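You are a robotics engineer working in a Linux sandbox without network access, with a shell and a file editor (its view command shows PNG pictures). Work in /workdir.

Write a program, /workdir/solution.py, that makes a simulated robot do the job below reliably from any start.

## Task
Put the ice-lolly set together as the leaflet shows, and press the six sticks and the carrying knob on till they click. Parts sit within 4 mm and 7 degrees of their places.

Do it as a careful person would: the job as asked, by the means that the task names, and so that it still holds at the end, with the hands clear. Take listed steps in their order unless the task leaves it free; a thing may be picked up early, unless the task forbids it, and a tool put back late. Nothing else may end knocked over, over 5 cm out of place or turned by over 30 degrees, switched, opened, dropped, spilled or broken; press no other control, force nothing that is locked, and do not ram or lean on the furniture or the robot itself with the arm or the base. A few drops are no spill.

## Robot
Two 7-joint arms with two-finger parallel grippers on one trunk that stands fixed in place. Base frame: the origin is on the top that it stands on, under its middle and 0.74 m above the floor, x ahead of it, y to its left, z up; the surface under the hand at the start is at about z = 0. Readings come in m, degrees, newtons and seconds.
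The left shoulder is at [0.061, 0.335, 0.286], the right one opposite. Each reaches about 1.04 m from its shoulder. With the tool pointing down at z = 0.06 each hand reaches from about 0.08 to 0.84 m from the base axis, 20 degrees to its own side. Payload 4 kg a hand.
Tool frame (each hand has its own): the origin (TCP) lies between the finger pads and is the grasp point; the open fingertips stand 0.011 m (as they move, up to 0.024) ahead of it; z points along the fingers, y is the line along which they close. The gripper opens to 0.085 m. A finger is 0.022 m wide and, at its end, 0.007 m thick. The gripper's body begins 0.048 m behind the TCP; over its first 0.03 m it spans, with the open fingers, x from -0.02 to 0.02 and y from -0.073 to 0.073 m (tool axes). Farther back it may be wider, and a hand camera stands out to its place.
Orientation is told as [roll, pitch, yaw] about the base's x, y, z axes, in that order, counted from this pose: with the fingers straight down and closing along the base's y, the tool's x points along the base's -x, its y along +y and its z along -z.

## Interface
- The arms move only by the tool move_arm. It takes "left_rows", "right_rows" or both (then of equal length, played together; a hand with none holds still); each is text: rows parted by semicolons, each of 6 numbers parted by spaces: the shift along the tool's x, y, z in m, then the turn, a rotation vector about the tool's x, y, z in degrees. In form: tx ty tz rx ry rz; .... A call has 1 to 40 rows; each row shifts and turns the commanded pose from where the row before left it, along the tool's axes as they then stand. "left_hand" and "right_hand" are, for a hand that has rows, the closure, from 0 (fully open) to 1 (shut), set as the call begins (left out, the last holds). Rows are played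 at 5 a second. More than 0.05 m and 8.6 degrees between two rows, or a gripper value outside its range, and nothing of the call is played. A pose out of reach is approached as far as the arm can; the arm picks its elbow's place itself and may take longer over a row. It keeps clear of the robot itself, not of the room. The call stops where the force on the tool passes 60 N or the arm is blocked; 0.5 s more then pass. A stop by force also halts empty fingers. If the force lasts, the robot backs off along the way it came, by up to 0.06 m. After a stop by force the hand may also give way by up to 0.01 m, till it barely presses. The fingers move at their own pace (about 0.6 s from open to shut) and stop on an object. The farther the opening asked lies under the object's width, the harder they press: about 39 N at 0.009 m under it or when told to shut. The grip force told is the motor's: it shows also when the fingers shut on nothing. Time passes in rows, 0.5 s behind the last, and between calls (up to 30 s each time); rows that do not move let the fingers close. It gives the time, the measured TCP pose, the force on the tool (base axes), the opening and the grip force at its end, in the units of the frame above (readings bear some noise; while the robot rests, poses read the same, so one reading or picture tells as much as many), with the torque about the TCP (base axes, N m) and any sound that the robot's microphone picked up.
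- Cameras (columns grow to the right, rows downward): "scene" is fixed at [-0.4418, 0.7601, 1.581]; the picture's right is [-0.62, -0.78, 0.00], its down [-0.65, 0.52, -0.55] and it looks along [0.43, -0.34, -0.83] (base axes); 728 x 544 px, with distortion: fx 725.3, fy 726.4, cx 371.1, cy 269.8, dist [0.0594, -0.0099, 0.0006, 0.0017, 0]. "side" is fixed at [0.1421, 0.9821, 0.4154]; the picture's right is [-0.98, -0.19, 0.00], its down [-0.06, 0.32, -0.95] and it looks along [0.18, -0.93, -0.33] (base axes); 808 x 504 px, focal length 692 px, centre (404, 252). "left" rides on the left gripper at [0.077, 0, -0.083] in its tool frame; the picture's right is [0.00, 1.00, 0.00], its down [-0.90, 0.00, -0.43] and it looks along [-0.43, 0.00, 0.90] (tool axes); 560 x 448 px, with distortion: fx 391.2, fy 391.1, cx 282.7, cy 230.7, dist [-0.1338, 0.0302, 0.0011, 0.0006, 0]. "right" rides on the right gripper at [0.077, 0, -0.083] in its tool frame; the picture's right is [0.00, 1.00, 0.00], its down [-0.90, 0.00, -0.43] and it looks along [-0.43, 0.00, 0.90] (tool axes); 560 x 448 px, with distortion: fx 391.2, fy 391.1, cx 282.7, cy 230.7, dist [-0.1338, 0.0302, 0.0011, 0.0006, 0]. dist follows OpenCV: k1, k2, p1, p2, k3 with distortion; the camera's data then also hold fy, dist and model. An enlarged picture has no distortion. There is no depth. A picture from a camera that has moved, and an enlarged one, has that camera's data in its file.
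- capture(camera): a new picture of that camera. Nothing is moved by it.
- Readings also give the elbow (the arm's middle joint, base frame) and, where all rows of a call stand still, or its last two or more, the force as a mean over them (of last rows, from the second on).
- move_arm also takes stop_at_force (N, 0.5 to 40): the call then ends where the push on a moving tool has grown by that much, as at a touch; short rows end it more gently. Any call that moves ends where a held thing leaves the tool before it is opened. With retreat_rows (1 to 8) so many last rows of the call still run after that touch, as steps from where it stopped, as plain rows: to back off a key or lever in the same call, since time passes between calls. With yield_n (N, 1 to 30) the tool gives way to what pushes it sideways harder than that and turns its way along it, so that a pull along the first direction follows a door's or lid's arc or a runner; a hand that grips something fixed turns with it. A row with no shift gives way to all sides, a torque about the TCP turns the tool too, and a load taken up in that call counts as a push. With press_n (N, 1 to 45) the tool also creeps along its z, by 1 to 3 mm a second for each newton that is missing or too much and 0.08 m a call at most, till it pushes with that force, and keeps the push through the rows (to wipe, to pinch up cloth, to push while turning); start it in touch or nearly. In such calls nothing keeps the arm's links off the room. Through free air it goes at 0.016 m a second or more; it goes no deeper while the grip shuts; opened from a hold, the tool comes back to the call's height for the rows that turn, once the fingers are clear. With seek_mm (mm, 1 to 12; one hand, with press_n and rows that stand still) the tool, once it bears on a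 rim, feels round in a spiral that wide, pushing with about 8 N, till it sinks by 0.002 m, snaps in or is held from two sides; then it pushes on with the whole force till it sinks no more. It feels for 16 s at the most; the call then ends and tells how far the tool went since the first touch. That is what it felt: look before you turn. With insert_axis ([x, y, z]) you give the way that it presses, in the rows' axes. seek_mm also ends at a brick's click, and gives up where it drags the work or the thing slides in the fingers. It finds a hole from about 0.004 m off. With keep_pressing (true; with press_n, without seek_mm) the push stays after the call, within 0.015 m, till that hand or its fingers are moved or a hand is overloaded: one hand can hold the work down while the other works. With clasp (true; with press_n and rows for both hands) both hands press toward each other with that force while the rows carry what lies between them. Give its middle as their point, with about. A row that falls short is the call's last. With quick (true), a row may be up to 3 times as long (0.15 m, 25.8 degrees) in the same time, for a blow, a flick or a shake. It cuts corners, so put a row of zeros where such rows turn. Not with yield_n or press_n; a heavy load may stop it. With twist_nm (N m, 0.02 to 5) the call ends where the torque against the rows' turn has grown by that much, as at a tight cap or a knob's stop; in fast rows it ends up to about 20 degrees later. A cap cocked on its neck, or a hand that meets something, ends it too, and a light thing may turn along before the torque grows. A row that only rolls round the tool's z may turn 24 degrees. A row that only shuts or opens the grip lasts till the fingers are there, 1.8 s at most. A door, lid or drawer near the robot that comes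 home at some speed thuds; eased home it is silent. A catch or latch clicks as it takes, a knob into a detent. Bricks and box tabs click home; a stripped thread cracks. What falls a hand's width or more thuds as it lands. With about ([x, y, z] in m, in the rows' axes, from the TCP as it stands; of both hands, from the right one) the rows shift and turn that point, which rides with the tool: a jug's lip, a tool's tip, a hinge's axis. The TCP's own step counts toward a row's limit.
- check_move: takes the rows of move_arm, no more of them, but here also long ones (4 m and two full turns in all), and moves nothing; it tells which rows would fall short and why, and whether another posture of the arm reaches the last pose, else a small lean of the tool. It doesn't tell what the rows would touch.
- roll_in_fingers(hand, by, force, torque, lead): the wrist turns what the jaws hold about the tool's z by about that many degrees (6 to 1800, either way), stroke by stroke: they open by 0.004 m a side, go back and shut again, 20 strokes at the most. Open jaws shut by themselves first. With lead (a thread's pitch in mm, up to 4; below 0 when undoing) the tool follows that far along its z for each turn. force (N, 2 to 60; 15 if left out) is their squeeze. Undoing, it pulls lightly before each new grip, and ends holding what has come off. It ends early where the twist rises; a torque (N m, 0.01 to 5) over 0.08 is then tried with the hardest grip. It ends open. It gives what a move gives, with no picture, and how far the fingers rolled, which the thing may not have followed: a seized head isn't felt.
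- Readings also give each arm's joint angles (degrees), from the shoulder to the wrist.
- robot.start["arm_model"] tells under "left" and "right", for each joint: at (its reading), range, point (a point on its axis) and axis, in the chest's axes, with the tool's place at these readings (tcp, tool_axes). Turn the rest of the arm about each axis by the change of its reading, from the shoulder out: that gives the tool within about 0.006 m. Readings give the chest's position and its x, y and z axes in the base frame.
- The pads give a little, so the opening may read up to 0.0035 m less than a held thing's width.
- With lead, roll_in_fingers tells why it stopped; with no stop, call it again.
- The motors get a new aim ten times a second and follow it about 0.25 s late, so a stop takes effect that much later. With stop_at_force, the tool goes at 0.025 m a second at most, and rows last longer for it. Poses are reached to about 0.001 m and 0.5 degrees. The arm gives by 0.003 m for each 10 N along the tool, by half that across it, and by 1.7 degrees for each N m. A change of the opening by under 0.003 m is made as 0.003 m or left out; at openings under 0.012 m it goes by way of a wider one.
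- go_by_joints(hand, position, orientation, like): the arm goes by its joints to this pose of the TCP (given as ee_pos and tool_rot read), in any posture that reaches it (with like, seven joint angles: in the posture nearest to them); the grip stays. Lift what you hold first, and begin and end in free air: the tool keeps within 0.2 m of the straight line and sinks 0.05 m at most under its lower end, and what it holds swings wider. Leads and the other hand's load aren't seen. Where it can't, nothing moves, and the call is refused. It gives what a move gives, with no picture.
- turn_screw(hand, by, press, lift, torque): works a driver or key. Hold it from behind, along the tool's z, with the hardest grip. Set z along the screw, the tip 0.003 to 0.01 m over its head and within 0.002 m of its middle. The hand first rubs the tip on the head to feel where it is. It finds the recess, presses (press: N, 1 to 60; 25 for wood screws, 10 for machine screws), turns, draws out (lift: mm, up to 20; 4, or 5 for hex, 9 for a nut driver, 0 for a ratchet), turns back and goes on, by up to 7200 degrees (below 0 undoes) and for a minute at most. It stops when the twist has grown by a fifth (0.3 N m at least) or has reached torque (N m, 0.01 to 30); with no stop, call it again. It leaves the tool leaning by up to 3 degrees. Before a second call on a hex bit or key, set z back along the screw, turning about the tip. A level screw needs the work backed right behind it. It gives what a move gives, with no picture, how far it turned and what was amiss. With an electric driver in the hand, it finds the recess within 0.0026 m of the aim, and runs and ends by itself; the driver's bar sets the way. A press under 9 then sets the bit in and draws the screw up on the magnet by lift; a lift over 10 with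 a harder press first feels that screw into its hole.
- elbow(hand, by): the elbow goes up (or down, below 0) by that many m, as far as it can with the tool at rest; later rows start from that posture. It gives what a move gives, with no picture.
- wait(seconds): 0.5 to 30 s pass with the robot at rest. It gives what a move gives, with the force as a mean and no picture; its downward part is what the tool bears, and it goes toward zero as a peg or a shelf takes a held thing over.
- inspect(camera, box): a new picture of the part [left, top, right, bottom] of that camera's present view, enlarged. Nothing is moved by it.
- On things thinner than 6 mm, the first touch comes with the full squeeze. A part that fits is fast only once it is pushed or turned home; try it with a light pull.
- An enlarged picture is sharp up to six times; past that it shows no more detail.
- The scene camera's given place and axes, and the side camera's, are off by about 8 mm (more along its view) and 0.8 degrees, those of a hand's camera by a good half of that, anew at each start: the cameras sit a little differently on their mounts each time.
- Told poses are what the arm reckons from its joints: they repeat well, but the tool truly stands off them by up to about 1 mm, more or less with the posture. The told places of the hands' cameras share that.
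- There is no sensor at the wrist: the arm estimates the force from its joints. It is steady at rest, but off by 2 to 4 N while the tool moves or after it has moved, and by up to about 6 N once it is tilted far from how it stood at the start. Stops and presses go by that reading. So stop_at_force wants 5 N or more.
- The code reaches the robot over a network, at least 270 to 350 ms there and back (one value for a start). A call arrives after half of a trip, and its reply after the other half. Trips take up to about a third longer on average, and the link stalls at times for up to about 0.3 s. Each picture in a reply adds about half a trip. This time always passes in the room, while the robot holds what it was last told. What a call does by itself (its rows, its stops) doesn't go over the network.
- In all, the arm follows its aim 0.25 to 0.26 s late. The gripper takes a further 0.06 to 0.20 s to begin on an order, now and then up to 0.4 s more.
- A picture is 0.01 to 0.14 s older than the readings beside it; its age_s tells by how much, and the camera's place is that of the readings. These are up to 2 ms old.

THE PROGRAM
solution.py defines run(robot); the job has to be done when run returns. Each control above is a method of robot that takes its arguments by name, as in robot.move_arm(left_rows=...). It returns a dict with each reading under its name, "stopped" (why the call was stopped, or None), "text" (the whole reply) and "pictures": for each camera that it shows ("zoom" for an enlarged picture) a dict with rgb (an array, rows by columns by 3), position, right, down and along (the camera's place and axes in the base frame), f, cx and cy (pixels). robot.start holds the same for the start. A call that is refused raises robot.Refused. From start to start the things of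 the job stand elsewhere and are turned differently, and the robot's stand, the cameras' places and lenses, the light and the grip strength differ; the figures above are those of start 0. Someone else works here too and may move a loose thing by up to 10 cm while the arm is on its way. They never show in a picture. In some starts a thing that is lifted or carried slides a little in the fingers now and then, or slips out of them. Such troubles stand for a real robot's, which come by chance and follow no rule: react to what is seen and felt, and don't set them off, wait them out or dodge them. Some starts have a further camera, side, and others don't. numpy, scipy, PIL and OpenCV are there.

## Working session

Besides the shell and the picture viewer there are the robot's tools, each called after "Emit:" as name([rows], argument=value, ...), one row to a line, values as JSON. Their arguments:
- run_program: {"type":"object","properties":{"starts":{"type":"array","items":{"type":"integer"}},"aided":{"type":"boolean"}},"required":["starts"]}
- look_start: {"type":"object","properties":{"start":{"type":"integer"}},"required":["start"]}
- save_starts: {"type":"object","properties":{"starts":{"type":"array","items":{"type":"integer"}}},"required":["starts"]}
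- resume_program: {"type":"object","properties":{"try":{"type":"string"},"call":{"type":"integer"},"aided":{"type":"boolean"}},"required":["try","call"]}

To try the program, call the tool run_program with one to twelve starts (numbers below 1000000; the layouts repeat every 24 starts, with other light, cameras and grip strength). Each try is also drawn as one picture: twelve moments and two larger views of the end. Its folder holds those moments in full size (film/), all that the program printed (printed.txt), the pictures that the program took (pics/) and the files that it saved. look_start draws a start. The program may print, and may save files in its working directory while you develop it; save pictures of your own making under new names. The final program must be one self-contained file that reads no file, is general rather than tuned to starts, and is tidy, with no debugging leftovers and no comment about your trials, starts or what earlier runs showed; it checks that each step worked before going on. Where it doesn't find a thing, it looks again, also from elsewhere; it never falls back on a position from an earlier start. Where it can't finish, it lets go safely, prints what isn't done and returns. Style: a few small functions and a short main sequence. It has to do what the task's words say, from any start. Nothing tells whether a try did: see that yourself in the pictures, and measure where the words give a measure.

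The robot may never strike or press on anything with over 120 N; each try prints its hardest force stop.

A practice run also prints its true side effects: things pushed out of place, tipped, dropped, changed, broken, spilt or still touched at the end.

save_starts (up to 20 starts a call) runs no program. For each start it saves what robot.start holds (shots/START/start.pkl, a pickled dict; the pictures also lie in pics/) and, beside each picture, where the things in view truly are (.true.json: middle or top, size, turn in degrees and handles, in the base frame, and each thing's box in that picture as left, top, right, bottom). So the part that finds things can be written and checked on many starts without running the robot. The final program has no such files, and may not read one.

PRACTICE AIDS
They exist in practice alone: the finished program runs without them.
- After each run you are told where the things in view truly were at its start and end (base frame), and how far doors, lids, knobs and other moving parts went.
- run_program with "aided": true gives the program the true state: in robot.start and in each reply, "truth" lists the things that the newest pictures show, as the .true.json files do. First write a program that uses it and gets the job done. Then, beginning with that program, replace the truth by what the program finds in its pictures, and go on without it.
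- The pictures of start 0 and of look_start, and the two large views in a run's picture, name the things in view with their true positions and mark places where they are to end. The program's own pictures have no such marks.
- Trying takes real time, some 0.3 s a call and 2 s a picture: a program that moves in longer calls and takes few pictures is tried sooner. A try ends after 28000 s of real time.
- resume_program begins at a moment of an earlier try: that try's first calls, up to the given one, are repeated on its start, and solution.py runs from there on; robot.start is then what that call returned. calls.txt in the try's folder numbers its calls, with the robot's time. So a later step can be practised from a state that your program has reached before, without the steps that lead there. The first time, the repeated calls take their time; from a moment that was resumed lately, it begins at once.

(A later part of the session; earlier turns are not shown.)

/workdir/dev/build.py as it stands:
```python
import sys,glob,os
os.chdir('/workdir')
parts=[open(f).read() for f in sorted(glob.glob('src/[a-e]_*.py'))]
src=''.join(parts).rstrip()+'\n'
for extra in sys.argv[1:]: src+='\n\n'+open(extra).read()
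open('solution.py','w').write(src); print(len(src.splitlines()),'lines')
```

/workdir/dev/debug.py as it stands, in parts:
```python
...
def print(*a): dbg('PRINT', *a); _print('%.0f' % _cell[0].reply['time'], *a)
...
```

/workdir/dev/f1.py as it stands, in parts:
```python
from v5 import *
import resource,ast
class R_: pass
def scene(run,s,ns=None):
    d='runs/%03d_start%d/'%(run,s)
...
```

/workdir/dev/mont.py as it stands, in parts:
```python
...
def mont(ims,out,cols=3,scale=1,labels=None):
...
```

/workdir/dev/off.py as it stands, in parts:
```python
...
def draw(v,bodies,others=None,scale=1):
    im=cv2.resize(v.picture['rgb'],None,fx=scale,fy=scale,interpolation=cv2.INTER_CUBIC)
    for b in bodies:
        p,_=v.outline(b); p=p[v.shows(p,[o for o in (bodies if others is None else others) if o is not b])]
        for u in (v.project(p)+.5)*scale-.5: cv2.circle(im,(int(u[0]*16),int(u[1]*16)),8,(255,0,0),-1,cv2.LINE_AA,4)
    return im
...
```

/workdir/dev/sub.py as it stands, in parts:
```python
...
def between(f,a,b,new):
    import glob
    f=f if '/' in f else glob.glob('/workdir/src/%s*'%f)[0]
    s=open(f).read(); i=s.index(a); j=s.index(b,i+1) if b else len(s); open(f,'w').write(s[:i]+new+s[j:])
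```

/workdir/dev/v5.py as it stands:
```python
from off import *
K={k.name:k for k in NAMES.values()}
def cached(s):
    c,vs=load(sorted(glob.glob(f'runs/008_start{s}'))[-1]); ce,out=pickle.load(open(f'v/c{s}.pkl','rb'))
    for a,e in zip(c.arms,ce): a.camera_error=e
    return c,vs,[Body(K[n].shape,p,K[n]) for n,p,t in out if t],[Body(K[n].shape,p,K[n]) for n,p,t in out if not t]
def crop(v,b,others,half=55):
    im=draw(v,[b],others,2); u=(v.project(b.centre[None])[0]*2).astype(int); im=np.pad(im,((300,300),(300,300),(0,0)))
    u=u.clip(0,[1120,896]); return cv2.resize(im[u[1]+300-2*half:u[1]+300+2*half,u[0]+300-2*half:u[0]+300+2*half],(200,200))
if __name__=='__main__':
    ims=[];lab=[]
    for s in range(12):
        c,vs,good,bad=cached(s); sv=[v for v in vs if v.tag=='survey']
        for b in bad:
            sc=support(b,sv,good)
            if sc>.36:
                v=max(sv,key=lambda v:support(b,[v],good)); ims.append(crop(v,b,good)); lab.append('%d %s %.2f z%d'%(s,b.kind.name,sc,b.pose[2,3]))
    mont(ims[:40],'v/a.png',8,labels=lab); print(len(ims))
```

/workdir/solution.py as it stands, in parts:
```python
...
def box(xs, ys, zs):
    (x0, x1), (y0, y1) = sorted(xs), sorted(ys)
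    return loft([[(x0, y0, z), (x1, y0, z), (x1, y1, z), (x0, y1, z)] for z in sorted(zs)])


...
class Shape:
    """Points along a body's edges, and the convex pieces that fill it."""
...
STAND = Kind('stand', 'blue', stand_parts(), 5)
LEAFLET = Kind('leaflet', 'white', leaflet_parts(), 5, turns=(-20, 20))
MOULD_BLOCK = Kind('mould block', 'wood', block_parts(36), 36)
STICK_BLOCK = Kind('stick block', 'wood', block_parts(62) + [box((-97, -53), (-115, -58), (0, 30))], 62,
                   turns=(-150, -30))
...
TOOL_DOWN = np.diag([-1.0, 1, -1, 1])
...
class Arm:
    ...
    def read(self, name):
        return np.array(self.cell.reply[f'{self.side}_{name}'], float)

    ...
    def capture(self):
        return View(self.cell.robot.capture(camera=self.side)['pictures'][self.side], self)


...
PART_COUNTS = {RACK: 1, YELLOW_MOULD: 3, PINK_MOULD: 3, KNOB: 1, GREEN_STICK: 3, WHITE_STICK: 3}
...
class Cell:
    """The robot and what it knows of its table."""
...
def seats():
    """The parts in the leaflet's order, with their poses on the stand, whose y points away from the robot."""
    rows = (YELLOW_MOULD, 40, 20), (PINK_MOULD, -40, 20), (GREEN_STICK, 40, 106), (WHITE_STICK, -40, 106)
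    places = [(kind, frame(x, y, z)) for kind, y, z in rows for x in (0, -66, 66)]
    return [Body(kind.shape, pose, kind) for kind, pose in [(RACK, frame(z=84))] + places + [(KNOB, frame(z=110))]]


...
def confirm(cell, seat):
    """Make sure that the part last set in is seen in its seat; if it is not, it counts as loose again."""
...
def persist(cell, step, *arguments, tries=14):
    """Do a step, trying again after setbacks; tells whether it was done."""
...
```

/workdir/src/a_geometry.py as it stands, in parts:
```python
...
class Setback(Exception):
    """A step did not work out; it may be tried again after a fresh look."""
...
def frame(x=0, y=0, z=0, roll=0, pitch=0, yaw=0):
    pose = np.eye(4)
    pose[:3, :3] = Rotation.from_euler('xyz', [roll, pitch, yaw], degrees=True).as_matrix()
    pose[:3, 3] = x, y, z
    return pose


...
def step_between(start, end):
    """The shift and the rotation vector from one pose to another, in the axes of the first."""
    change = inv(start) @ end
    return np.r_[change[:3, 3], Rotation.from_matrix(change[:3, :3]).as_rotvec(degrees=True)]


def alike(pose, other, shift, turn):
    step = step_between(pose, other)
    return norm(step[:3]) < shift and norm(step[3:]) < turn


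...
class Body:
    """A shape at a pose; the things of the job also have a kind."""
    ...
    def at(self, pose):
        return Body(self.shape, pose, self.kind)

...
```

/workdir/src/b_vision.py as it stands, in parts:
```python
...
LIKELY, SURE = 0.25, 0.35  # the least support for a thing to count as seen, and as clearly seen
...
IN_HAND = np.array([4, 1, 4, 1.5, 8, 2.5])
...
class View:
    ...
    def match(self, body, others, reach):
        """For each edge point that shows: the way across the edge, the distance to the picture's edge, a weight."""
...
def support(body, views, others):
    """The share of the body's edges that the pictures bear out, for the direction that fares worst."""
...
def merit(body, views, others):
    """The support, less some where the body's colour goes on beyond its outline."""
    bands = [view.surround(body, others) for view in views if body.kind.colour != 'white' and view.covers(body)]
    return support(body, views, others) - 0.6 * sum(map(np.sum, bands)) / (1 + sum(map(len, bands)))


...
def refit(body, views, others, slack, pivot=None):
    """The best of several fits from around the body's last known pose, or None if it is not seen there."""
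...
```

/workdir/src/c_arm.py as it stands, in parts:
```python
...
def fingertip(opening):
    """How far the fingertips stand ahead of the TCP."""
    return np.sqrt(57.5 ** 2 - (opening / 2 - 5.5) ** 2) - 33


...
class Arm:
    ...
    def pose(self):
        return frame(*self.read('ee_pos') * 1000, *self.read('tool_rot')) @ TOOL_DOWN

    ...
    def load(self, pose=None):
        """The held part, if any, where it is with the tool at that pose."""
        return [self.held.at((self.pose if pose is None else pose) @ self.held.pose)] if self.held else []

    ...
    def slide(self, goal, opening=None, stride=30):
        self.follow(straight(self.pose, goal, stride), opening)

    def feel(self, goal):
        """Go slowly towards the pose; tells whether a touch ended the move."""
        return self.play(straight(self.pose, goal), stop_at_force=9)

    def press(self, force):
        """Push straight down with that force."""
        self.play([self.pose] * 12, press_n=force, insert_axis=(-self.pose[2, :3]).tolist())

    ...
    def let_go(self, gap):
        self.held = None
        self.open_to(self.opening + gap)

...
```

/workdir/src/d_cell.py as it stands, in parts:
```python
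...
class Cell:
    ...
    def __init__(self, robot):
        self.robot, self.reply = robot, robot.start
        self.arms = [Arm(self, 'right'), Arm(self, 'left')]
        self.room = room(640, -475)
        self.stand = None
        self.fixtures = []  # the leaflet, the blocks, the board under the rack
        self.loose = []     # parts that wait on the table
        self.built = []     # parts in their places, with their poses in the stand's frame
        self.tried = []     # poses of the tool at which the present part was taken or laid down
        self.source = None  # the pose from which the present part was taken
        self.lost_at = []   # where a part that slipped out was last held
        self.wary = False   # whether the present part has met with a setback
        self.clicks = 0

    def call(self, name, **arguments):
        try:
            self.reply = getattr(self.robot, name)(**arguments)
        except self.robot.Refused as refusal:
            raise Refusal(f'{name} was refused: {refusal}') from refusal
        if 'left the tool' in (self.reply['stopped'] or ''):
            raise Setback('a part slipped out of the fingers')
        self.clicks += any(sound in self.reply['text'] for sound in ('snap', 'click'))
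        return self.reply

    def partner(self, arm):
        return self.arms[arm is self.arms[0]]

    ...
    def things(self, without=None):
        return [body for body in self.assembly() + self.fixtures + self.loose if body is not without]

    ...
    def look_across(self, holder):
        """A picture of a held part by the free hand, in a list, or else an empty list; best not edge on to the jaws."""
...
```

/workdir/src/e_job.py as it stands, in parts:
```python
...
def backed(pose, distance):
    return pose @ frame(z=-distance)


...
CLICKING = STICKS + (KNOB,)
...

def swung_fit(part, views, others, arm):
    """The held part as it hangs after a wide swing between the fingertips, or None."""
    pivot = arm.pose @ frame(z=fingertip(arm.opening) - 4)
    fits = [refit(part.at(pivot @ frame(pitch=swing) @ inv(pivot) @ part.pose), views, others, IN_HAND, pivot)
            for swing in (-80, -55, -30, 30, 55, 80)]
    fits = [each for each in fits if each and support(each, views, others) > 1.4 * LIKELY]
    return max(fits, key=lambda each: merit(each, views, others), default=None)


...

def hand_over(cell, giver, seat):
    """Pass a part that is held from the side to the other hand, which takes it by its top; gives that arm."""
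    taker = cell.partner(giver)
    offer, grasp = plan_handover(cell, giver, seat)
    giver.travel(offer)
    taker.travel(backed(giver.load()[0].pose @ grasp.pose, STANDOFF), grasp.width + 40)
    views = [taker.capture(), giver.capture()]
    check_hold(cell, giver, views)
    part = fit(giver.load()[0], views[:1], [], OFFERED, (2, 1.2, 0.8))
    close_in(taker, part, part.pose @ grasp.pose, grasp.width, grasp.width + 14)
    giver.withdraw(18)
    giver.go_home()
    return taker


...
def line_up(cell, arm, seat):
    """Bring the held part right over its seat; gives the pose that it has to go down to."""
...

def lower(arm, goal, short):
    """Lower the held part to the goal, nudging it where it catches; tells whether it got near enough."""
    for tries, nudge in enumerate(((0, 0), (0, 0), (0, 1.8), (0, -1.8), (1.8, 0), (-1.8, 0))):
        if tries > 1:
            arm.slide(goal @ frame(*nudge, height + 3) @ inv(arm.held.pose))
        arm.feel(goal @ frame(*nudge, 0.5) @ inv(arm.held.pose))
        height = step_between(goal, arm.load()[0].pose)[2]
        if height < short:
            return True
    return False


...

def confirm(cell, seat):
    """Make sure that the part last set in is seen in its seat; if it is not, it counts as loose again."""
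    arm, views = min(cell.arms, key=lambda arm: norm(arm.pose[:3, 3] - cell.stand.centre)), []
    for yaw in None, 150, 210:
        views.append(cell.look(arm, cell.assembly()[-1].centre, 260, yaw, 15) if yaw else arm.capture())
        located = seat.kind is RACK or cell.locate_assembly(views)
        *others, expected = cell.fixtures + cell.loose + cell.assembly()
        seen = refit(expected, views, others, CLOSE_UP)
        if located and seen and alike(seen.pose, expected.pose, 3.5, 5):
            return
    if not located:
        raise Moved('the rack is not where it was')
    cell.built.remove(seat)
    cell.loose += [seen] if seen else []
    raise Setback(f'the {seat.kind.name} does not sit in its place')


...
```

View /workdir/v/b.png

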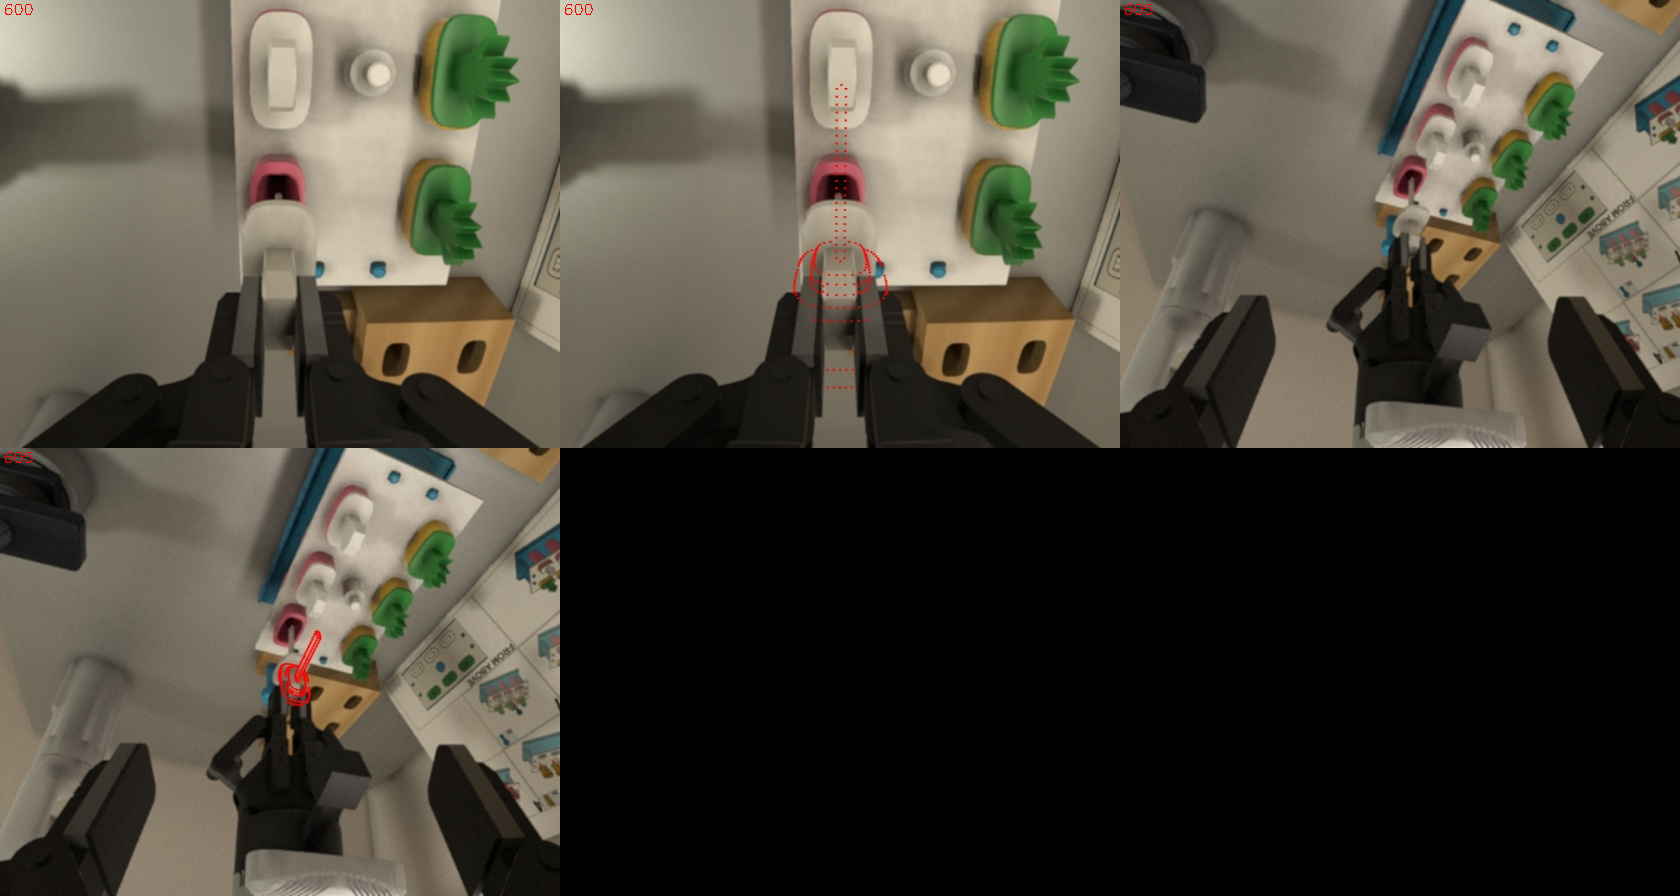

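View /workdir/v/a.png

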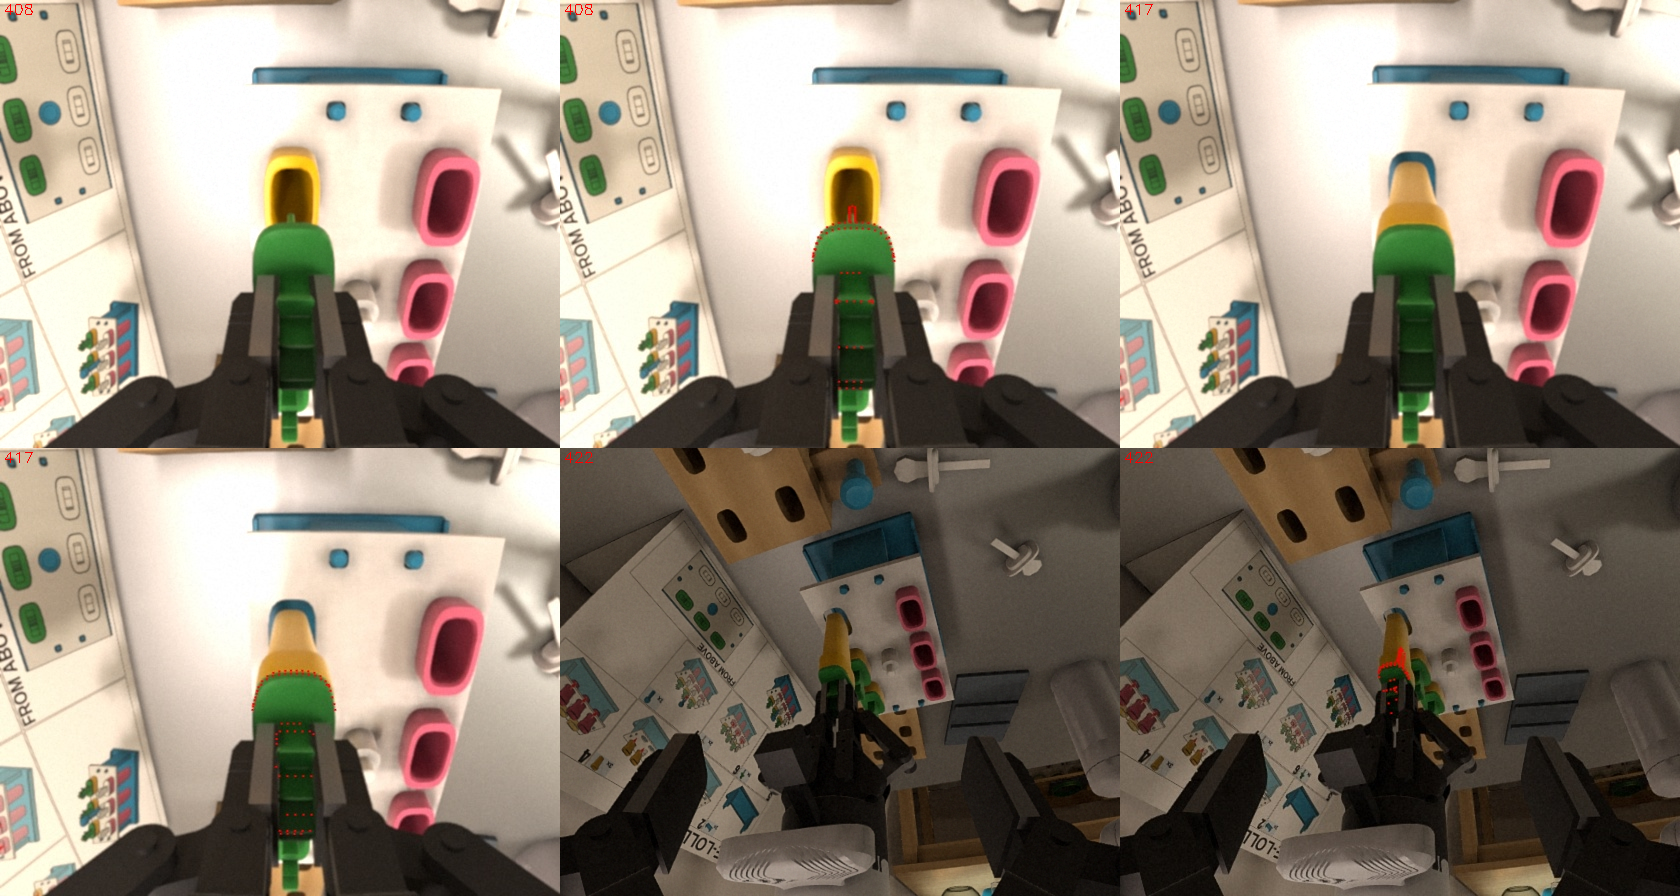

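```bash
cd /workdir; export OMP_NUM_THREADS=1; sed -n 473,482p runs/029_start216/log.txt | cut -c1-170;  sed -n 365,373p runs/029_start207/log.txt | cut -c1-170; grep -ho "heard:[^|]*" runs/0[12]*/log.txt | sort | uniq -c; grep -h "pop" runs/0*/log.txt | grep -v "heard: pop" | head -3; python3 - <<'E'
import pickle
r=pickle.load(open('/workdir/runs/029_start216/v417.pkl','rb'))['reply']; print(list(r)); print(r['text'])
E
sed -n 1,22p src/a_geometry.py; grep -c "ess_n=44" runs/0*/log.txt | grep -v ":0"; cat runs/0[12]*/log.txt | grep -c "ess_n=32"; sed -n 411,414p runs/029_start216/calls.txt | cut -c1-300; cat dev/inject.py
```

```text
367   796  .  L 1 force=9 374.4 135.5 144.5 w10.0 F -1.7 1.5 5.3 q [30,21,-2,115,1,44,57] ey258 
367   796    off 0.6 -0.0 -3.1 0.1 -0.0 -0.1
368   800  .  L 12 ess_n=32 375.6 135.4 139.4 w10.0 F -3.5 5.2 32.3 q [30,22,-2,115,1,44,57] ey257 heard: snap
368   800    off 0.1 -1.2 5.1 -0.3 -0.1 -0.0
369   802  .  L 1 _hand=0.79 375.7 135.6 139.9 w17.6 F -1.2 0.7 -0.2 q [30,22,-2,115,1,44,57] ey257 
370   803  .  L 2  374.1 136.5 159.6 w18.0 F -1.9 -0.2 -1.4 q [30,19,-2,113,1,47,57] ey265 
370   803    off -0.9 1.5 15.3 0.1 0.0 0.0
371   804  .  L 2 _hand=0.38 374.2 136.2 210.1 w52.8 F -2.5 0.5 -2.5 q [30,15,-2,108,1,57,57] ey281 
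372   804 refit rack v372 sup 0.49 d 0.5 0.2 0.1 -0.0 0.0 -0.1 at 334.4 70.7 85.1 -0.0 0.0 -89.9
372   804 refit green stick v372 sup 0.48 d 1.0 0.9 0.0 0.2 -0.1 0.9 at 375.2 135.8 107.2 0.2 -0.1 -89.0
282   564  .  R 1 force=9 365.6 36.4 144.7 w9.9 F -0.8 0.3 6.6 q [50,33,-1,92,2,56,37] ey-157 
282   564    off 0.5 0.2 -4.4 0.1 0.2 0.1
283   567  .  R 12 ess_n=32 367.0 36.9 136.9 w9.9 F -4.6 -5.2 32.8 q [49,34,-2,93,2,54,38] ey-156 heard: snap
283   567    off 0.8 1.5 7.8 -0.0 0.5 -0.5
284   569  .  R 1 _hand=0.8 366.3 36.8 137.4 w18.0 F -0.8 0.1 0.1 q [49,34,-2,93,2,54,38] ey-157 
285   570  .  R 2  365.8 35.3 154.7 w18.0 F 0.2 0.1 -0.8 q [49,32,-2,92,2,57,37] ey-163 
285   570    off -1.1 -0.3 17.7 -0.4 -0.4 0.0
286   572  .  R 2 _hand=0.38 365.5 36.3 204.2 w52.7 F 1.1 0.1 -0.9 q [49,29,-2,88,2,65,37] ey-179 
287   572 refit rack v287 sup 0.42 d -0.3 0.0 -0.1 0.0 0.0 -0.0 at 324.7 35.2 85.1 0.0 0.0 -90.1
      1 heard: pop 
    343 heard: snap
     17 heard: snap 
     36 heard: thud
      3 heard: thud 
['stopped', 'text', 'time', 'left_ee_pos', 'left_tool_rot', 'left_ft_force', 'left_torque', 'left_width', 'left_grip_force', 'left_joint angles', 'left_elbow', 'right_ee_pos', 'right_tool_rot', 'right_ft_force', 'right_torque', 'right_width', 'right_grip_force', 'right_joint angles', 'right_elbow', "left joints allow a turn about the tool's z of", 'chest position', 'chest axes']
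time: 890.7
left_ee_pos: [0.375, 0.0024, 0.2052]
left_tool_rot: [-0.5, -3.2, 90.2]
left_ft_force: [-0.9, 0.1, -0.7]
left_torque: [0.04, -0.02, -0.04]
left_width: 0.01
left_grip_force: 35.9
left_joint angles: [45.9, 26.6, -2.7, 91.5, 4.1, 64.0, 39.7]
left_elbow: [0.1951, 0.199, 0.662]
right_ee_pos: [0.3294, -0.3296, 0.5944]
right_tool_rot: [0.0, 41.1, 179.7]
right_ft_force: [0.1, 1.5, -0.9]
right_torque: [-0.27, -0.42, 0.02]
right_width: 0.0268
right_grip_force: 0.1
right_joint angles: [-0.5, -28.1, -0.1, 85.2, -0.1, 81.8, 0.1]
right_elbow: [-0.138, -0.3341, 0.6569]
left joints allow a turn about the tool's z of: [190.0, -280.0]
chest position: [-0.0001, 0.0001, 0.2858]
chest axes: [[1.0, 0.0, 0.0], [0.0, 1.0, 0.0], [0.0, 0.0, 1.0]]
"""Put the ice-lolly set together: rack on the stand, six moulds, six sticks, carrying knob.

Lengths are in mm and angles in degrees; a pose is a 4 x 4 matrix. Things are found by fitting
their outlines to the hand cameras' pictures. A part that lies on its side is picked up with one
hand and passed to the other, which can then set it in upright.
"""
from copy import copy
from functools import lru_cache
from itertools import product

import cv2
import numpy as np
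from numpy.linalg import inv, norm
from scipy.spatial import ConvexHull
from scipy.spatial.transform import Rotation


class Setback(Exception):
    """A step did not work out; it may be tried again after a fresh look."""


class BadHold(Setback):
runs/029_start216/log.txt:1
331
411 882.2 s move_arm
412 885.5 s move_arm
413 886.9 s move_arm
414 888.3 s wait
# dev: lets parts fall now and then
import random as _rd
_st = dict(n=0, left=None); _c2 = Cell.call; _pu = plan_lifting
def plan_lifting(cell, arm):
    if 'plan' not in _st:
        _st['r'] = _rd.Random(int(cell.robot.start['pictures']['scene']['rgb'].sum())); _st['plan'] = _st['r'].sample(range(15), 2)
    if _st['n'] in _st['plan']: _st['left'] = _st['r'].choice([0, 0, 1, 1, 1, 2, 2, 3, 5])
    _st['n'] += 1
    return _pu(cell, arm)
def _c3(s, name, **k):
    r = _c2(s, name, **k); side = k.get('hand') or ('left' if 'left_rows' in k else 'right'); a = s.arms[side == 'left']
    if _st['left'] is not None and a.held and not r['stopped'] and not s.partner(a).held and name != 'wait':
        _st['left'] -= 1
        if _st['left'] < 0:
            _st['left'] = None; dbg('INJECT', a.held.kind.name, _show(a.load()[0].pose))
            w = a.opening; a.open_to(w + 8); a.play([a.pose] * 3); a.open_to(0); raise Setback('injected drop')
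    return r
Cell.call = _c3
# dev: falsifies the reckoned hold, as a slide would
_lu = line_up; _k = [0]
def line_up(cell, arm, seat):
    r = _st['r']; _k[0] += 1
    if not cell.wary and r.random() < (0.4 if seat.kind in STICKS else 0.15):
        d = motion([r.uniform(-4, 4), 0, r.uniform(-3, 3), 0, r.choice([-1, 1]) * r.uniform(6, 13), 0]); p = frame(z=8)
        dbg('CORRUPT', _show(arm.held.pose @ TOOL_DOWN)); arm.held = arm.held.at(p @ d @ inv(p) @ arm.held.pose)
    return _lu(cell, arm, seat)
```

```bash
cd /workdir; export OMP_NUM_THREADS=1 OPENBLAS_NUM_THREADS=1; cp -r src src_bak9; python3 - <<'E'
import sys; sys.path.insert(0,'dev'); from sub import *
sub('a_geometry','from copy import copy\n','import re\nfrom copy import copy\n')
sub('d_cell','''        self.clicks = 0
''','''        self.clicked = False
''')
sub('d_cell','''        if 'left the tool' in (self.reply['stopped'] or ''):
            raise Setback('a part slipped out of the fingers')
        self.clicks += any(sound in self.reply['text'] for sound in ('snap', 'click'))
''','''        for sound in re.findall(r'\\b(?:snap|click|pop)', self.reply['text']):
            self.clicked = sound != 'pop'
        if 'left the tool' in (self.reply['stopped'] or ''):
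            raise Setback('a part slipped out of the fingers')
''')
between('e_','def swung_fit','def hand_over','''def slipped_fits(part, views, others, arm):
    """Clear fits of the held part as it may hang after a wide swing or a long slide between the fingertips."""
    pivot = arm.pose @ frame(z=fingertip(arm.opening) - 4)
    slips = [frame(pitch=swing) for swing in (-80, -55, -30, 30, 55, 80)] + [frame(z=way) for way in (9, 16)]
    fits = [refit(part.at(pivot @ slip @ inv(pivot) @ part.pose), views, others, IN_HAND, pivot) for slip in slips]
    return [each for each in fits if each and support(each, views, others) > SURE]


def check_hold(cell, arm, views):
    """Measure how the part sits in the fingers; in doubt, a picture by the free hand is added to a single one."""
    part, pivot, others = arm.load()[0], arm.pose @ frame(z=12), cell.things()
    seen = refit(part, views, others, IN_HAND, pivot)
    if len(views) == 1 and (cell.wary or not seen or not alike(seen.pose, part.pose, 7, 5)):
        views += cell.look_across(arm)
        seen = refit(part, views, others, IN_HAND, pivot)
    fits = [seen] if seen else []
    if not seen or support(seen, views, others) < SURE:
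        fits += slipped_fits(part, views, others, arm)
    seen = max(fits, key=lambda each: merit(each, views, others), default=part)  # unseen, it is left to the touch
    arm.held = seen.at(inv(arm.pose) @ seen.pose)
    if not alike(seen.pose, part.pose, 20, 12):
        raise Setback(f'the {part.kind.name} has slid in the {arm.side} hand')


''')
between('e_','def lower(','def confirm','''def lower(cell, arm, goal, short):
    """Lower the held part to the goal, nudging it where it catches; tells whether it got near enough."""
    for tries, nudge in enumerate(((0, 0), (0, 0), (0, 1.8), (0, -1.8), (1.8, 0), (-1.8, 0))):
        if tries > 1:
            arm.slide(goal @ frame(*nudge, height + 3) @ inv(arm.held.pose))
        arm.feel(goal @ frame(*nudge, 0.5) @ inv(arm.held.pose))
        height = step_between(goal, arm.load()[0].pose)[2]
        if height < short or cell.clicked:
            return True
    return False


def click_home(cell, arm):
    """Press the held part down till it clicks, easing it after a press in vain; tells whether it clicked."""
    start = arm.pose
    for force in 32, 44:
        if not cell.clicked:
            arm.press(force)
        if not cell.clicked:
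            arm.slide(frame(z=26) @ arm.pose)  # most of this way only takes the load off the arm
            arm.feel(start)
    return cell.clicked


def set_in(cell, arm, seat):
    """Lower the held part into its seat, press it till it clicks if it has to, and let go."""
    goal = line_up(cell, arm, seat)
    above, clicking, cell.clicked = arm.pose, seat.kind in CLICKING, False
    if not lower(cell, arm, goal, 8 if clicking else 3) or clicking and not click_home(cell, arm):
        below = arm.pose
        arm.slide(above)
        if not cell.clicked:
            raise Setback(f'the {seat.kind.name} did not go home in its seat')
        arm.feel(below)  # a part that clicks just as it is lifted brings along what it has clicked into
    arm.let_go(7)
    cell.built.append(seat)
    arm.slide(frame(z=35) @ arm.pose)
    arm.slide(backed(frame(z=20) @ arm.pose, 30), arm.opening + 35)


''')
sub('e_','''    cell.built.remove(seat)
    cell.loose += [seen] if seen else []
    raise Setback(f'the {seat.kind.name} does not sit in its place')
''','''    if not cell.clicked or seen and support(seen, views, others) > SURE:  # only a clear sight outweighs a click
        cell.built.remove(seat)
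        cell.loose += [seen] if seen else []
        raise Setback(f'the {seat.kind.name} does not sit in its place')
''')
E
cat > dev/q19.py <<'E'
from f1 import *
def hold(run,s,ns):
    c,vs,_=scene(run,s,ns); e=pickle.load(open('runs/%03d_start%d/v%03d.pkl'%(run,s,ns[0]),'rb')); arm=vs[0].arm; c.reply=e['reply']
    n,p=e['held'][0]; arm.held=Body(K[n].shape,inv(arm.pose)@p,K[n]); part=arm.load()[0]
    c.look_across=lambda a:vs[1:]; views=vs[:1]; t=time.process_time()
    try: check_hold(c,arm,views)
    except Setback as x: print(x)
    b=arm.load()[0]; print(s,ns,len(views),'moved',step_between(part.pose,b.pose).round(1),'sup %.2f'%support(b,views,c.things()),[round(support(b,[v],c.things()),2) for v in vs],'%.1fs'%(time.process_time()-t))
    return c,vs,part,b,arm
if __name__=='__main__':
    c,vs,part,b,arm=hold(29,207,[600,605]); mont([draw(v,[b],c.things()) for v in vs],'v/a.png',2)
    arm.held=part.at(inv(arm.pose)@part.pose)
    for V in vs[:1],vs: print([(step_between(part.pose,f.pose).round(1),round(support(f,V,c.things()),2)) for f in slipped_fits(part,V,c.things(),arm)])
E
cd dev; python3 q19.py; cd ..; grep -n "refit white stick\|check_hold\|PRINT" runs/029_start279/log.txt | sed -n '/ 11[0-9][0-9] /p' | cut -c1-150
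```

```text
207 [600, 605] 2 moved [ -3.4  -0.8 -12.3  -0.2   2.3  -0.9] sup 0.43 [np.float64(0.42), np.float64(0.34)] 3.3s
[(array([ -2.9,  -0.2, -13.5,   0.3,   2.5,   0.7]), np.float64(0.42)), (array([ -3.4,  -0.2, -12. ,   0.2,   1.8,   0.5]), np.float64(0.41))]
[(array([ -3.4,  -0.8, -12.3,  -0.2,   2.3,  -0.9]), np.float64(0.43)), (array([ -3.2,  -0.8, -12.8,  -0.2,   2.7,  -0.8]), np.float64(0.43))]
637:499  1107 refit white stick v499 sup 0.60 d -0.2 0.4 0.4 0.1 0.1 0.4 at 390.9 -438.3 12.9 103.5 -0.8 -64.4
650:511  1131 refit white stick v510 sup 0.31 d -0.3 -8.5 -2.3 19.6 0.2 0.0 at 244.2 -5.5 219.9 46.0 -36.6 -151.5
651:511  1131 PRINT the white stick has slid in the right hand
660:520  1146 refit white stick v519 sup 0.29 d -0.6 0.1 1.6 -0.9 -0.9 0.7 at 251.1 -8.6 226.2 24.7 -37.5 -151.2
661:520  1146 check_hold 0.4s -18.8 -1.1 31.1 -120.5 -0.2 -89.0
667:524  1154 PRINT the left hand did not get hold of the white stick
676:533  1167 refit white stick v532 sup 0.52 d 0.6 -0.0 -0.2 14.0 -0.0 0.4 at 249.9 -10.5 224.9 39.9 -36.9 -151.4
677:533  1167 PRINT the white stick has slid in the right hand
692:546  1192 refit white stick v546 sup 0.43 d 0.4 0.3 -0.2 1.4 0.4 -0.5 at 202.8 -430.4 14.1 103.4 0.5 -89.5
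```

View /workdir/v/a.png

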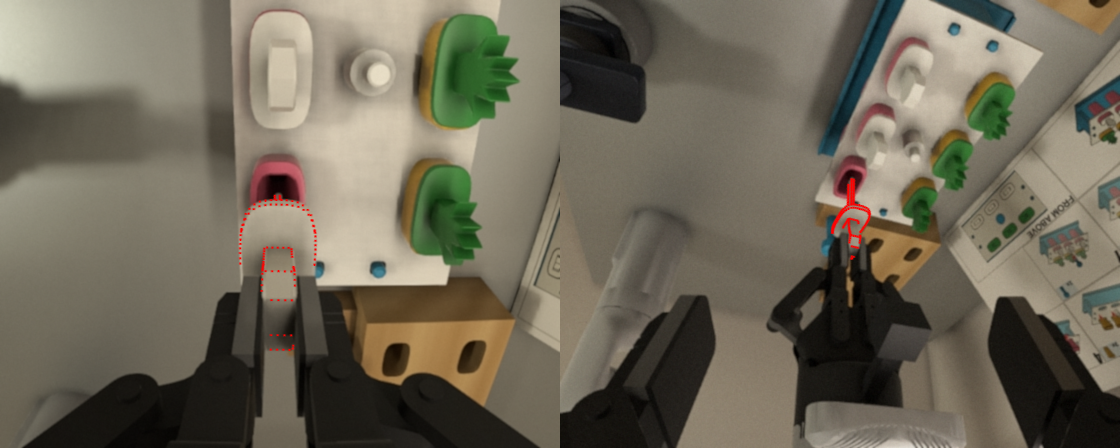

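```bash
cd /workdir; export OMP_NUM_THREADS=1 OPENBLAS_NUM_THREADS=1; cat > dev/q20.py <<'E'
from f1 import *
import re
cases=[];total=0
for d in sorted(glob.glob('runs/01[6-9]_start*')+glob.glob('runs/02*_start*')):
    if not os.path.exists(d+'/log.txt') or d.endswith('024_start90'): continue
    L=[l for l in open(d+'/log.txt') if not re.match(r' *\d+ +\d+ +(\.|off|route)',l)]
    for a,b in zip(L,L[1:]):
        m=re.match(r' *(\d+) +\d+ refit (.*) v(\d+) sup ([\d.]+) d',a)
        if m and ('check_hold' in b or 'has slid' in b):
            total+=1
            if float(m[4])<0.36: cases.append((d,int(m[3]),int(m[1]),m[2],float(m[4])))
print(total,len(cases)); ims=[];lab=[]
for d,n0,n1,name,sup in cases:
    ns=[n for n in range(n0,n1+1) if os.path.exists(d+'/v%03d.pkl'%n)]; run,s=int(d[5:8]),int(d.split('start')[1])
    c,vs,_=scene(run,s,ns); e=pickle.load(open(d+'/v%03d.pkl'%ns[0],'rb')); c.reply=e['reply']
    arm=vs[0].arm if e['held'] else c.partner(vs[0].arm); n,p=(e['held'] or e['other'])[0]
    arm.held=Body(K[n].shape,inv(arm.pose)@p,K[n]); part=arm.load()[0]; c.look_across=lambda a:[]
    old=refit(part,vs,c.things(),IN_HAND,arm.pose@frame(z=12)) or part
    try: check_hold(c,arm,list(vs))
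    except Setback as x: pass
    b=arm.load()[0]
    if not alike(old.pose,b.pose,1.5,2):
        print(d,ns,name,sup,'old',step_between(part.pose,old.pose).round(0),'new',step_between(part.pose,b.pose).round(0),'sup %.2f'%support(b,vs,c.things()),flush=True)
        for v in vs[:2]:
            for x,t in (old,'old'),(b,'new'): ims.append(crop(v,x,c.things(),70)); lab.append('%d %d %s'%(s,ns[0],t))
mont(ims[:48],'v/a.png',8,labels=lab)
E
cd dev; time python3 q20.py
```

```text
808 42
runs/016_start44 [509, 514] green stick 0.35 old [-1. -0.  0. -0.  7.  0.] new [-1. -0.  1. -0. 10. -0.] sup 0.37
runs/016_start45 [466] white stick 0.35 old [-0.  1.  1.  0.  1.  0.] new [-3.  0.  3.  0. 20. -0.] sup 0.37
runs/017_start66 [491] white stick 0.32 old [-0.  0.  1.  0.  1.  0.] new [-1.  0.  0. -0. 14.  1.] sup 0.37
runs/018_start57 [756] white stick 0.32 old [-5. -0. -0. -0.  2. -0.] new [-9.  0.  1. -0. 29.  1.] sup 0.41
runs/018_start57 [758] white stick 0.32 old [ 2. -0.  4.  0.  2. -0.] new [-3.  0.  7. -0. 29.  0.] sup 0.40
runs/018_start58 [255, 260] pink mould 0.29 old [-12.   1.  -4.   0.   7.   2.] new [-14.   1.  -8.  -0.   9.   1.] sup 0.58
runs/019_start54 [560] white stick 0.33 old [ 3. -0.  3. -0. -1. -0.] new [-1. -0.  2. -0. 16. -0.] sup 0.38
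runs/023_start85 [459] white stick 0.34 old [ 1. -0. -1.  0. -0.  1.] new [  5.  -0.   1.   1. -23.   1.] sup 0.37
runs/029_start234 [110] yellow mould 0.33 old [ 1. -0.  1.  0. -0.  1.] new [  1. -12.  -2.  -5.  -1.   1.] sup 0.46
runs/029_start279 [510, 511] white stick 0.31 old [-0. -8. -2. 20.  0.  0.] new [ 0. -9. -2. 33. -0.  0.] sup 0.57
real	1m40.703s
user	1m39.679s
sys	0m0.721s
```

View /workdir/v/a.png

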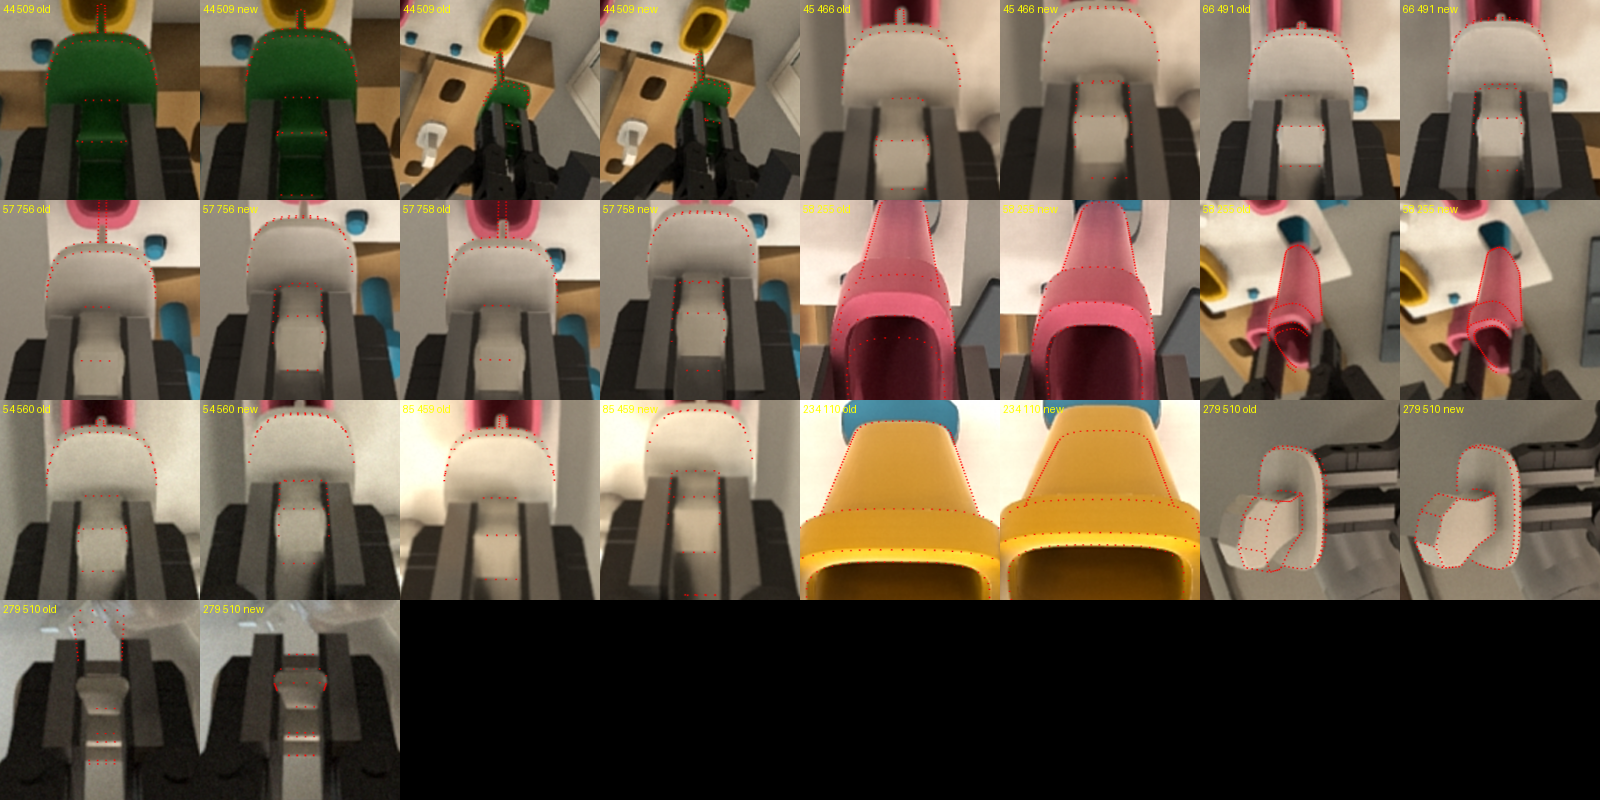

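```bash
cd /workdir; export OMP_NUM_THREADS=1 OPENBLAS_NUM_THREADS=1; python3 - <<'E'
import sys; sys.path.insert(0,'dev'); from sub import *
between('e_','def slipped_fits','def hand_over','''def held_fit(arm, views, others):
    """The held part as the pictures show it, or None; if that is in doubt, wide swings and long slides are tried."""
    part, tips = arm.load()[0], arm.pose @ frame(z=fingertip(arm.opening) - 4)
    plain = refit(part, views, others, IN_HAND, arm.pose @ frame(z=12))
    if len(views) == 1 or plain and support(plain, views, others) > SURE:
        return plain
    slips = [frame(pitch=swing) for swing in (-80, -55, -30, 30, 55, 80)] + [frame(z=way) for way in (9, 16)]
    fits = [refit(part.at(tips @ slip @ inv(tips) @ part.pose), views, others, IN_HAND, tips) for slip in slips]
    fits = [each for each in fits if each and support(each, views, others) > SURE] + ([plain] if plain else [])
    return max(fits, key=lambda each: merit(each, views, others) + 0.06 * (each is plain), default=None)


def check_hold(cell, arm, views):
    """Measure how the part sits in the fingers; in doubt, a picture by the free hand is added to a single one."""
    part, others = arm.load()[0], cell.things()
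    seen = held_fit(arm, views, others)
    as_expected = seen and alike(seen.pose, part.pose, 7, 5) and support(seen, views, others) > SURE
    if len(views) == 1 and (cell.wary or not as_expected):
        views += cell.look_across(arm)
        seen = held_fit(arm, views, others)
    seen = seen or part  # unseen, it is left to the touch
    arm.held = seen.at(inv(arm.pose) @ seen.pose)
    if not alike(seen.pose, part.pose, 20, 12):
        raise Setback(f'the {part.kind.name} has slid in the {arm.side} hand')


''')
E
cat > dev/q21.py <<'E'
from f1 import *
import re
# all two-view hold checks (forced second views of run 024, hand-overs, real slides): old against new
cases=[]
for d in sorted(glob.glob('runs/01[6-9]_start*')+glob.glob('runs/02*_start*')):
    if not os.path.exists(d+'/log.txt') or d.endswith('024_start90'): continue
    L=[l for l in open(d+'/log.txt') if not re.match(r' *\d+ +\d+ +(\.|off|route)',l)]
    for a,b in zip(L,L[1:]):
        m=re.match(r' *(\d+) +\d+ refit (.*) v(\d+) sup ([\d.]+) ',a)
        if m and ('check_hold' in b or 'has slid' in b) and int(m[1])>int(m[3]): cases.append((d,int(m[3]),int(m[1]),m[2],float(m[4])))
print(len(cases)); cases=[c for c in cases if c[4]<.37]; print(len(cases))
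for d,n0,n1,name,sup in cases:
    ns=[n for n in range(n0,n1+1) if os.path.exists(d+'/v%03d.pkl'%n)]; run,s=int(d[5:8]),int(d.split('start')[1])
    c,vs,_=scene(run,s,ns); e=pickle.load(open(d+'/v%03d.pkl'%ns[0],'rb')); c.reply=e['reply']
    arm=vs[0].arm if e['held'] else c.partner(vs[0].arm); n,p=(e['held'] or e['other'])[0]
    arm.held=Body(K[n].shape,inv(arm.pose)@p,K[n]); part=arm.load()[0]
    old=refit(part,vs,c.things(),IN_HAND,arm.pose@frame(z=12)) or part; b=held_fit(arm,vs,c.things()) or part
    if not alike(old.pose,b.pose,1,1): print(d,ns,name,sup,'old',step_between(part.pose,old.pose).round(0),'new',step_between(part.pose,b.pose).round(0),'sup %.2f'%support(b,vs,c.things()),flush=True)
E
cd dev; time python3 q21.py; cd ..; awk 'length>120' src/*.py
```

```text
387
17
runs/018_start58 [255, 260] pink mould 0.29 old [-12.   1.  -4.   0.   7.   2.] new [-14.   1.  -8.  -0.   9.   1.] sup 0.58
runs/029_start207 [600, 605] white stick 0.11 old [0. 0. 0. 0. 0. 0.] new [ -3.  -1. -12.  -0.   2.  -1.] sup 0.43
runs/029_start279 [510, 511] white stick 0.31 old [-0. -8. -2. 20.  0.  0.] new [ 0. -9. -2. 33. -0.  0.] sup 0.57
real	1m4.736s
user	1m3.690s
sys	0m0.454s
```

```bash
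cd /workdir; sed -n 70,90p dev/debug.py; cat > dev/mkresume.py <<'E'
import pickle,base64,sys,numpy as np
out={}
for d,n in (('029_start216',408),('029_start207',600)):
    e=pickle.load(open('runs/%s/v%03d.pkl'%(d,n),'rb'))
    out[round(e['reply']['time'])]={k:e[k] for k in ('fix','side','cam','things','held')}|{'pose':{k:e['reply'][e['side']+'_'+k] for k in ('ee_pos','tool_rot')}}
def plain(x):
    if isinstance(x,np.ndarray): return x.round(5).tolist()
    if isinstance(x,dict): return {k:plain(v) for k,v in x.items()}
    if isinstance(x,(list,tuple)): return [plain(v) for v in x]
    return x
open('dev/resume.py','w').write('_S = %r\n'%plain(out)+'''
def run(robot):
    key = min(_S, key=lambda t: abs(t - robot.start['time'])); e = _S[key]
    robot.start['pictures'] = {s: robot.capture(camera=s)['pictures'][s] for s in ('left', 'right')}
    c, todo = Cell(robot), seats(); K = {k.name: k for k in list(PART_COUNTS) + [STAND, LEAFLET, STICK_BLOCK, MOULD_BLOCK]}
    for a, m in zip(c.arms, e['cam']): a.camera_error = np.array(m); a.surveys = 1
    B = [Body(K[n].shape, np.array(p), K[n]) for n, p in e['things']]; i = [j for j, b in enumerate(B) if b.kind is LEAFLET][0]
    c.stand = B[0]; c.built = todo[:i - 1]; todo = todo[i - 1:]; c.fixtures = B[i:i + 3]; c.loose = B[i + 3:]
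    c.fixtures += [Body(Shape([box((-120, 120), (-62, 62), (-18, -2))], 4), np.array(p)) for p in e['fix'][3:]]
    arm = c.arms[e['side'] == 'left']; n, p = e['held'][0]
    tool = frame(*np.array(e['pose']['ee_pos']) * 1000, *e['pose']['tool_rot']) @ TOOL_DOWN
    arm.held = Body(K[n].shape, inv(tool) @ np.array(p), K[n])
    if key < 1000:
        globals()['line_up'], lu = (lambda c, a, s: a.load()[0].pose), line_up
        globals()['lower'], lo = (lambda *a: True), lower
        set_in(c, arm, todo[0]); confirm(c, todo[0]); print('clicked', c.clicked)
    else:
        while todo and persist(c, fill, todo[0], tries=3): todo.pop(0)
        print('left', len(todo))
    persist(c, leave_off, tries=1)
    _print(open('log.txt').read()[:5000]) if key < 1000 else None
''')
E
python3 dev/mkresume.py; python3 dev/build.py dev/debug.py dev/resume.py; python3 -c "import ast;ast.parse(open('solution.py').read())"
```

```text
def run(robot):
    try: _run(robot)
    except Exception: dbg(_tb.format_exc()); raise
    finally: _print('real %.0f' % (_tm.time() - _t0))
1707 lines
```

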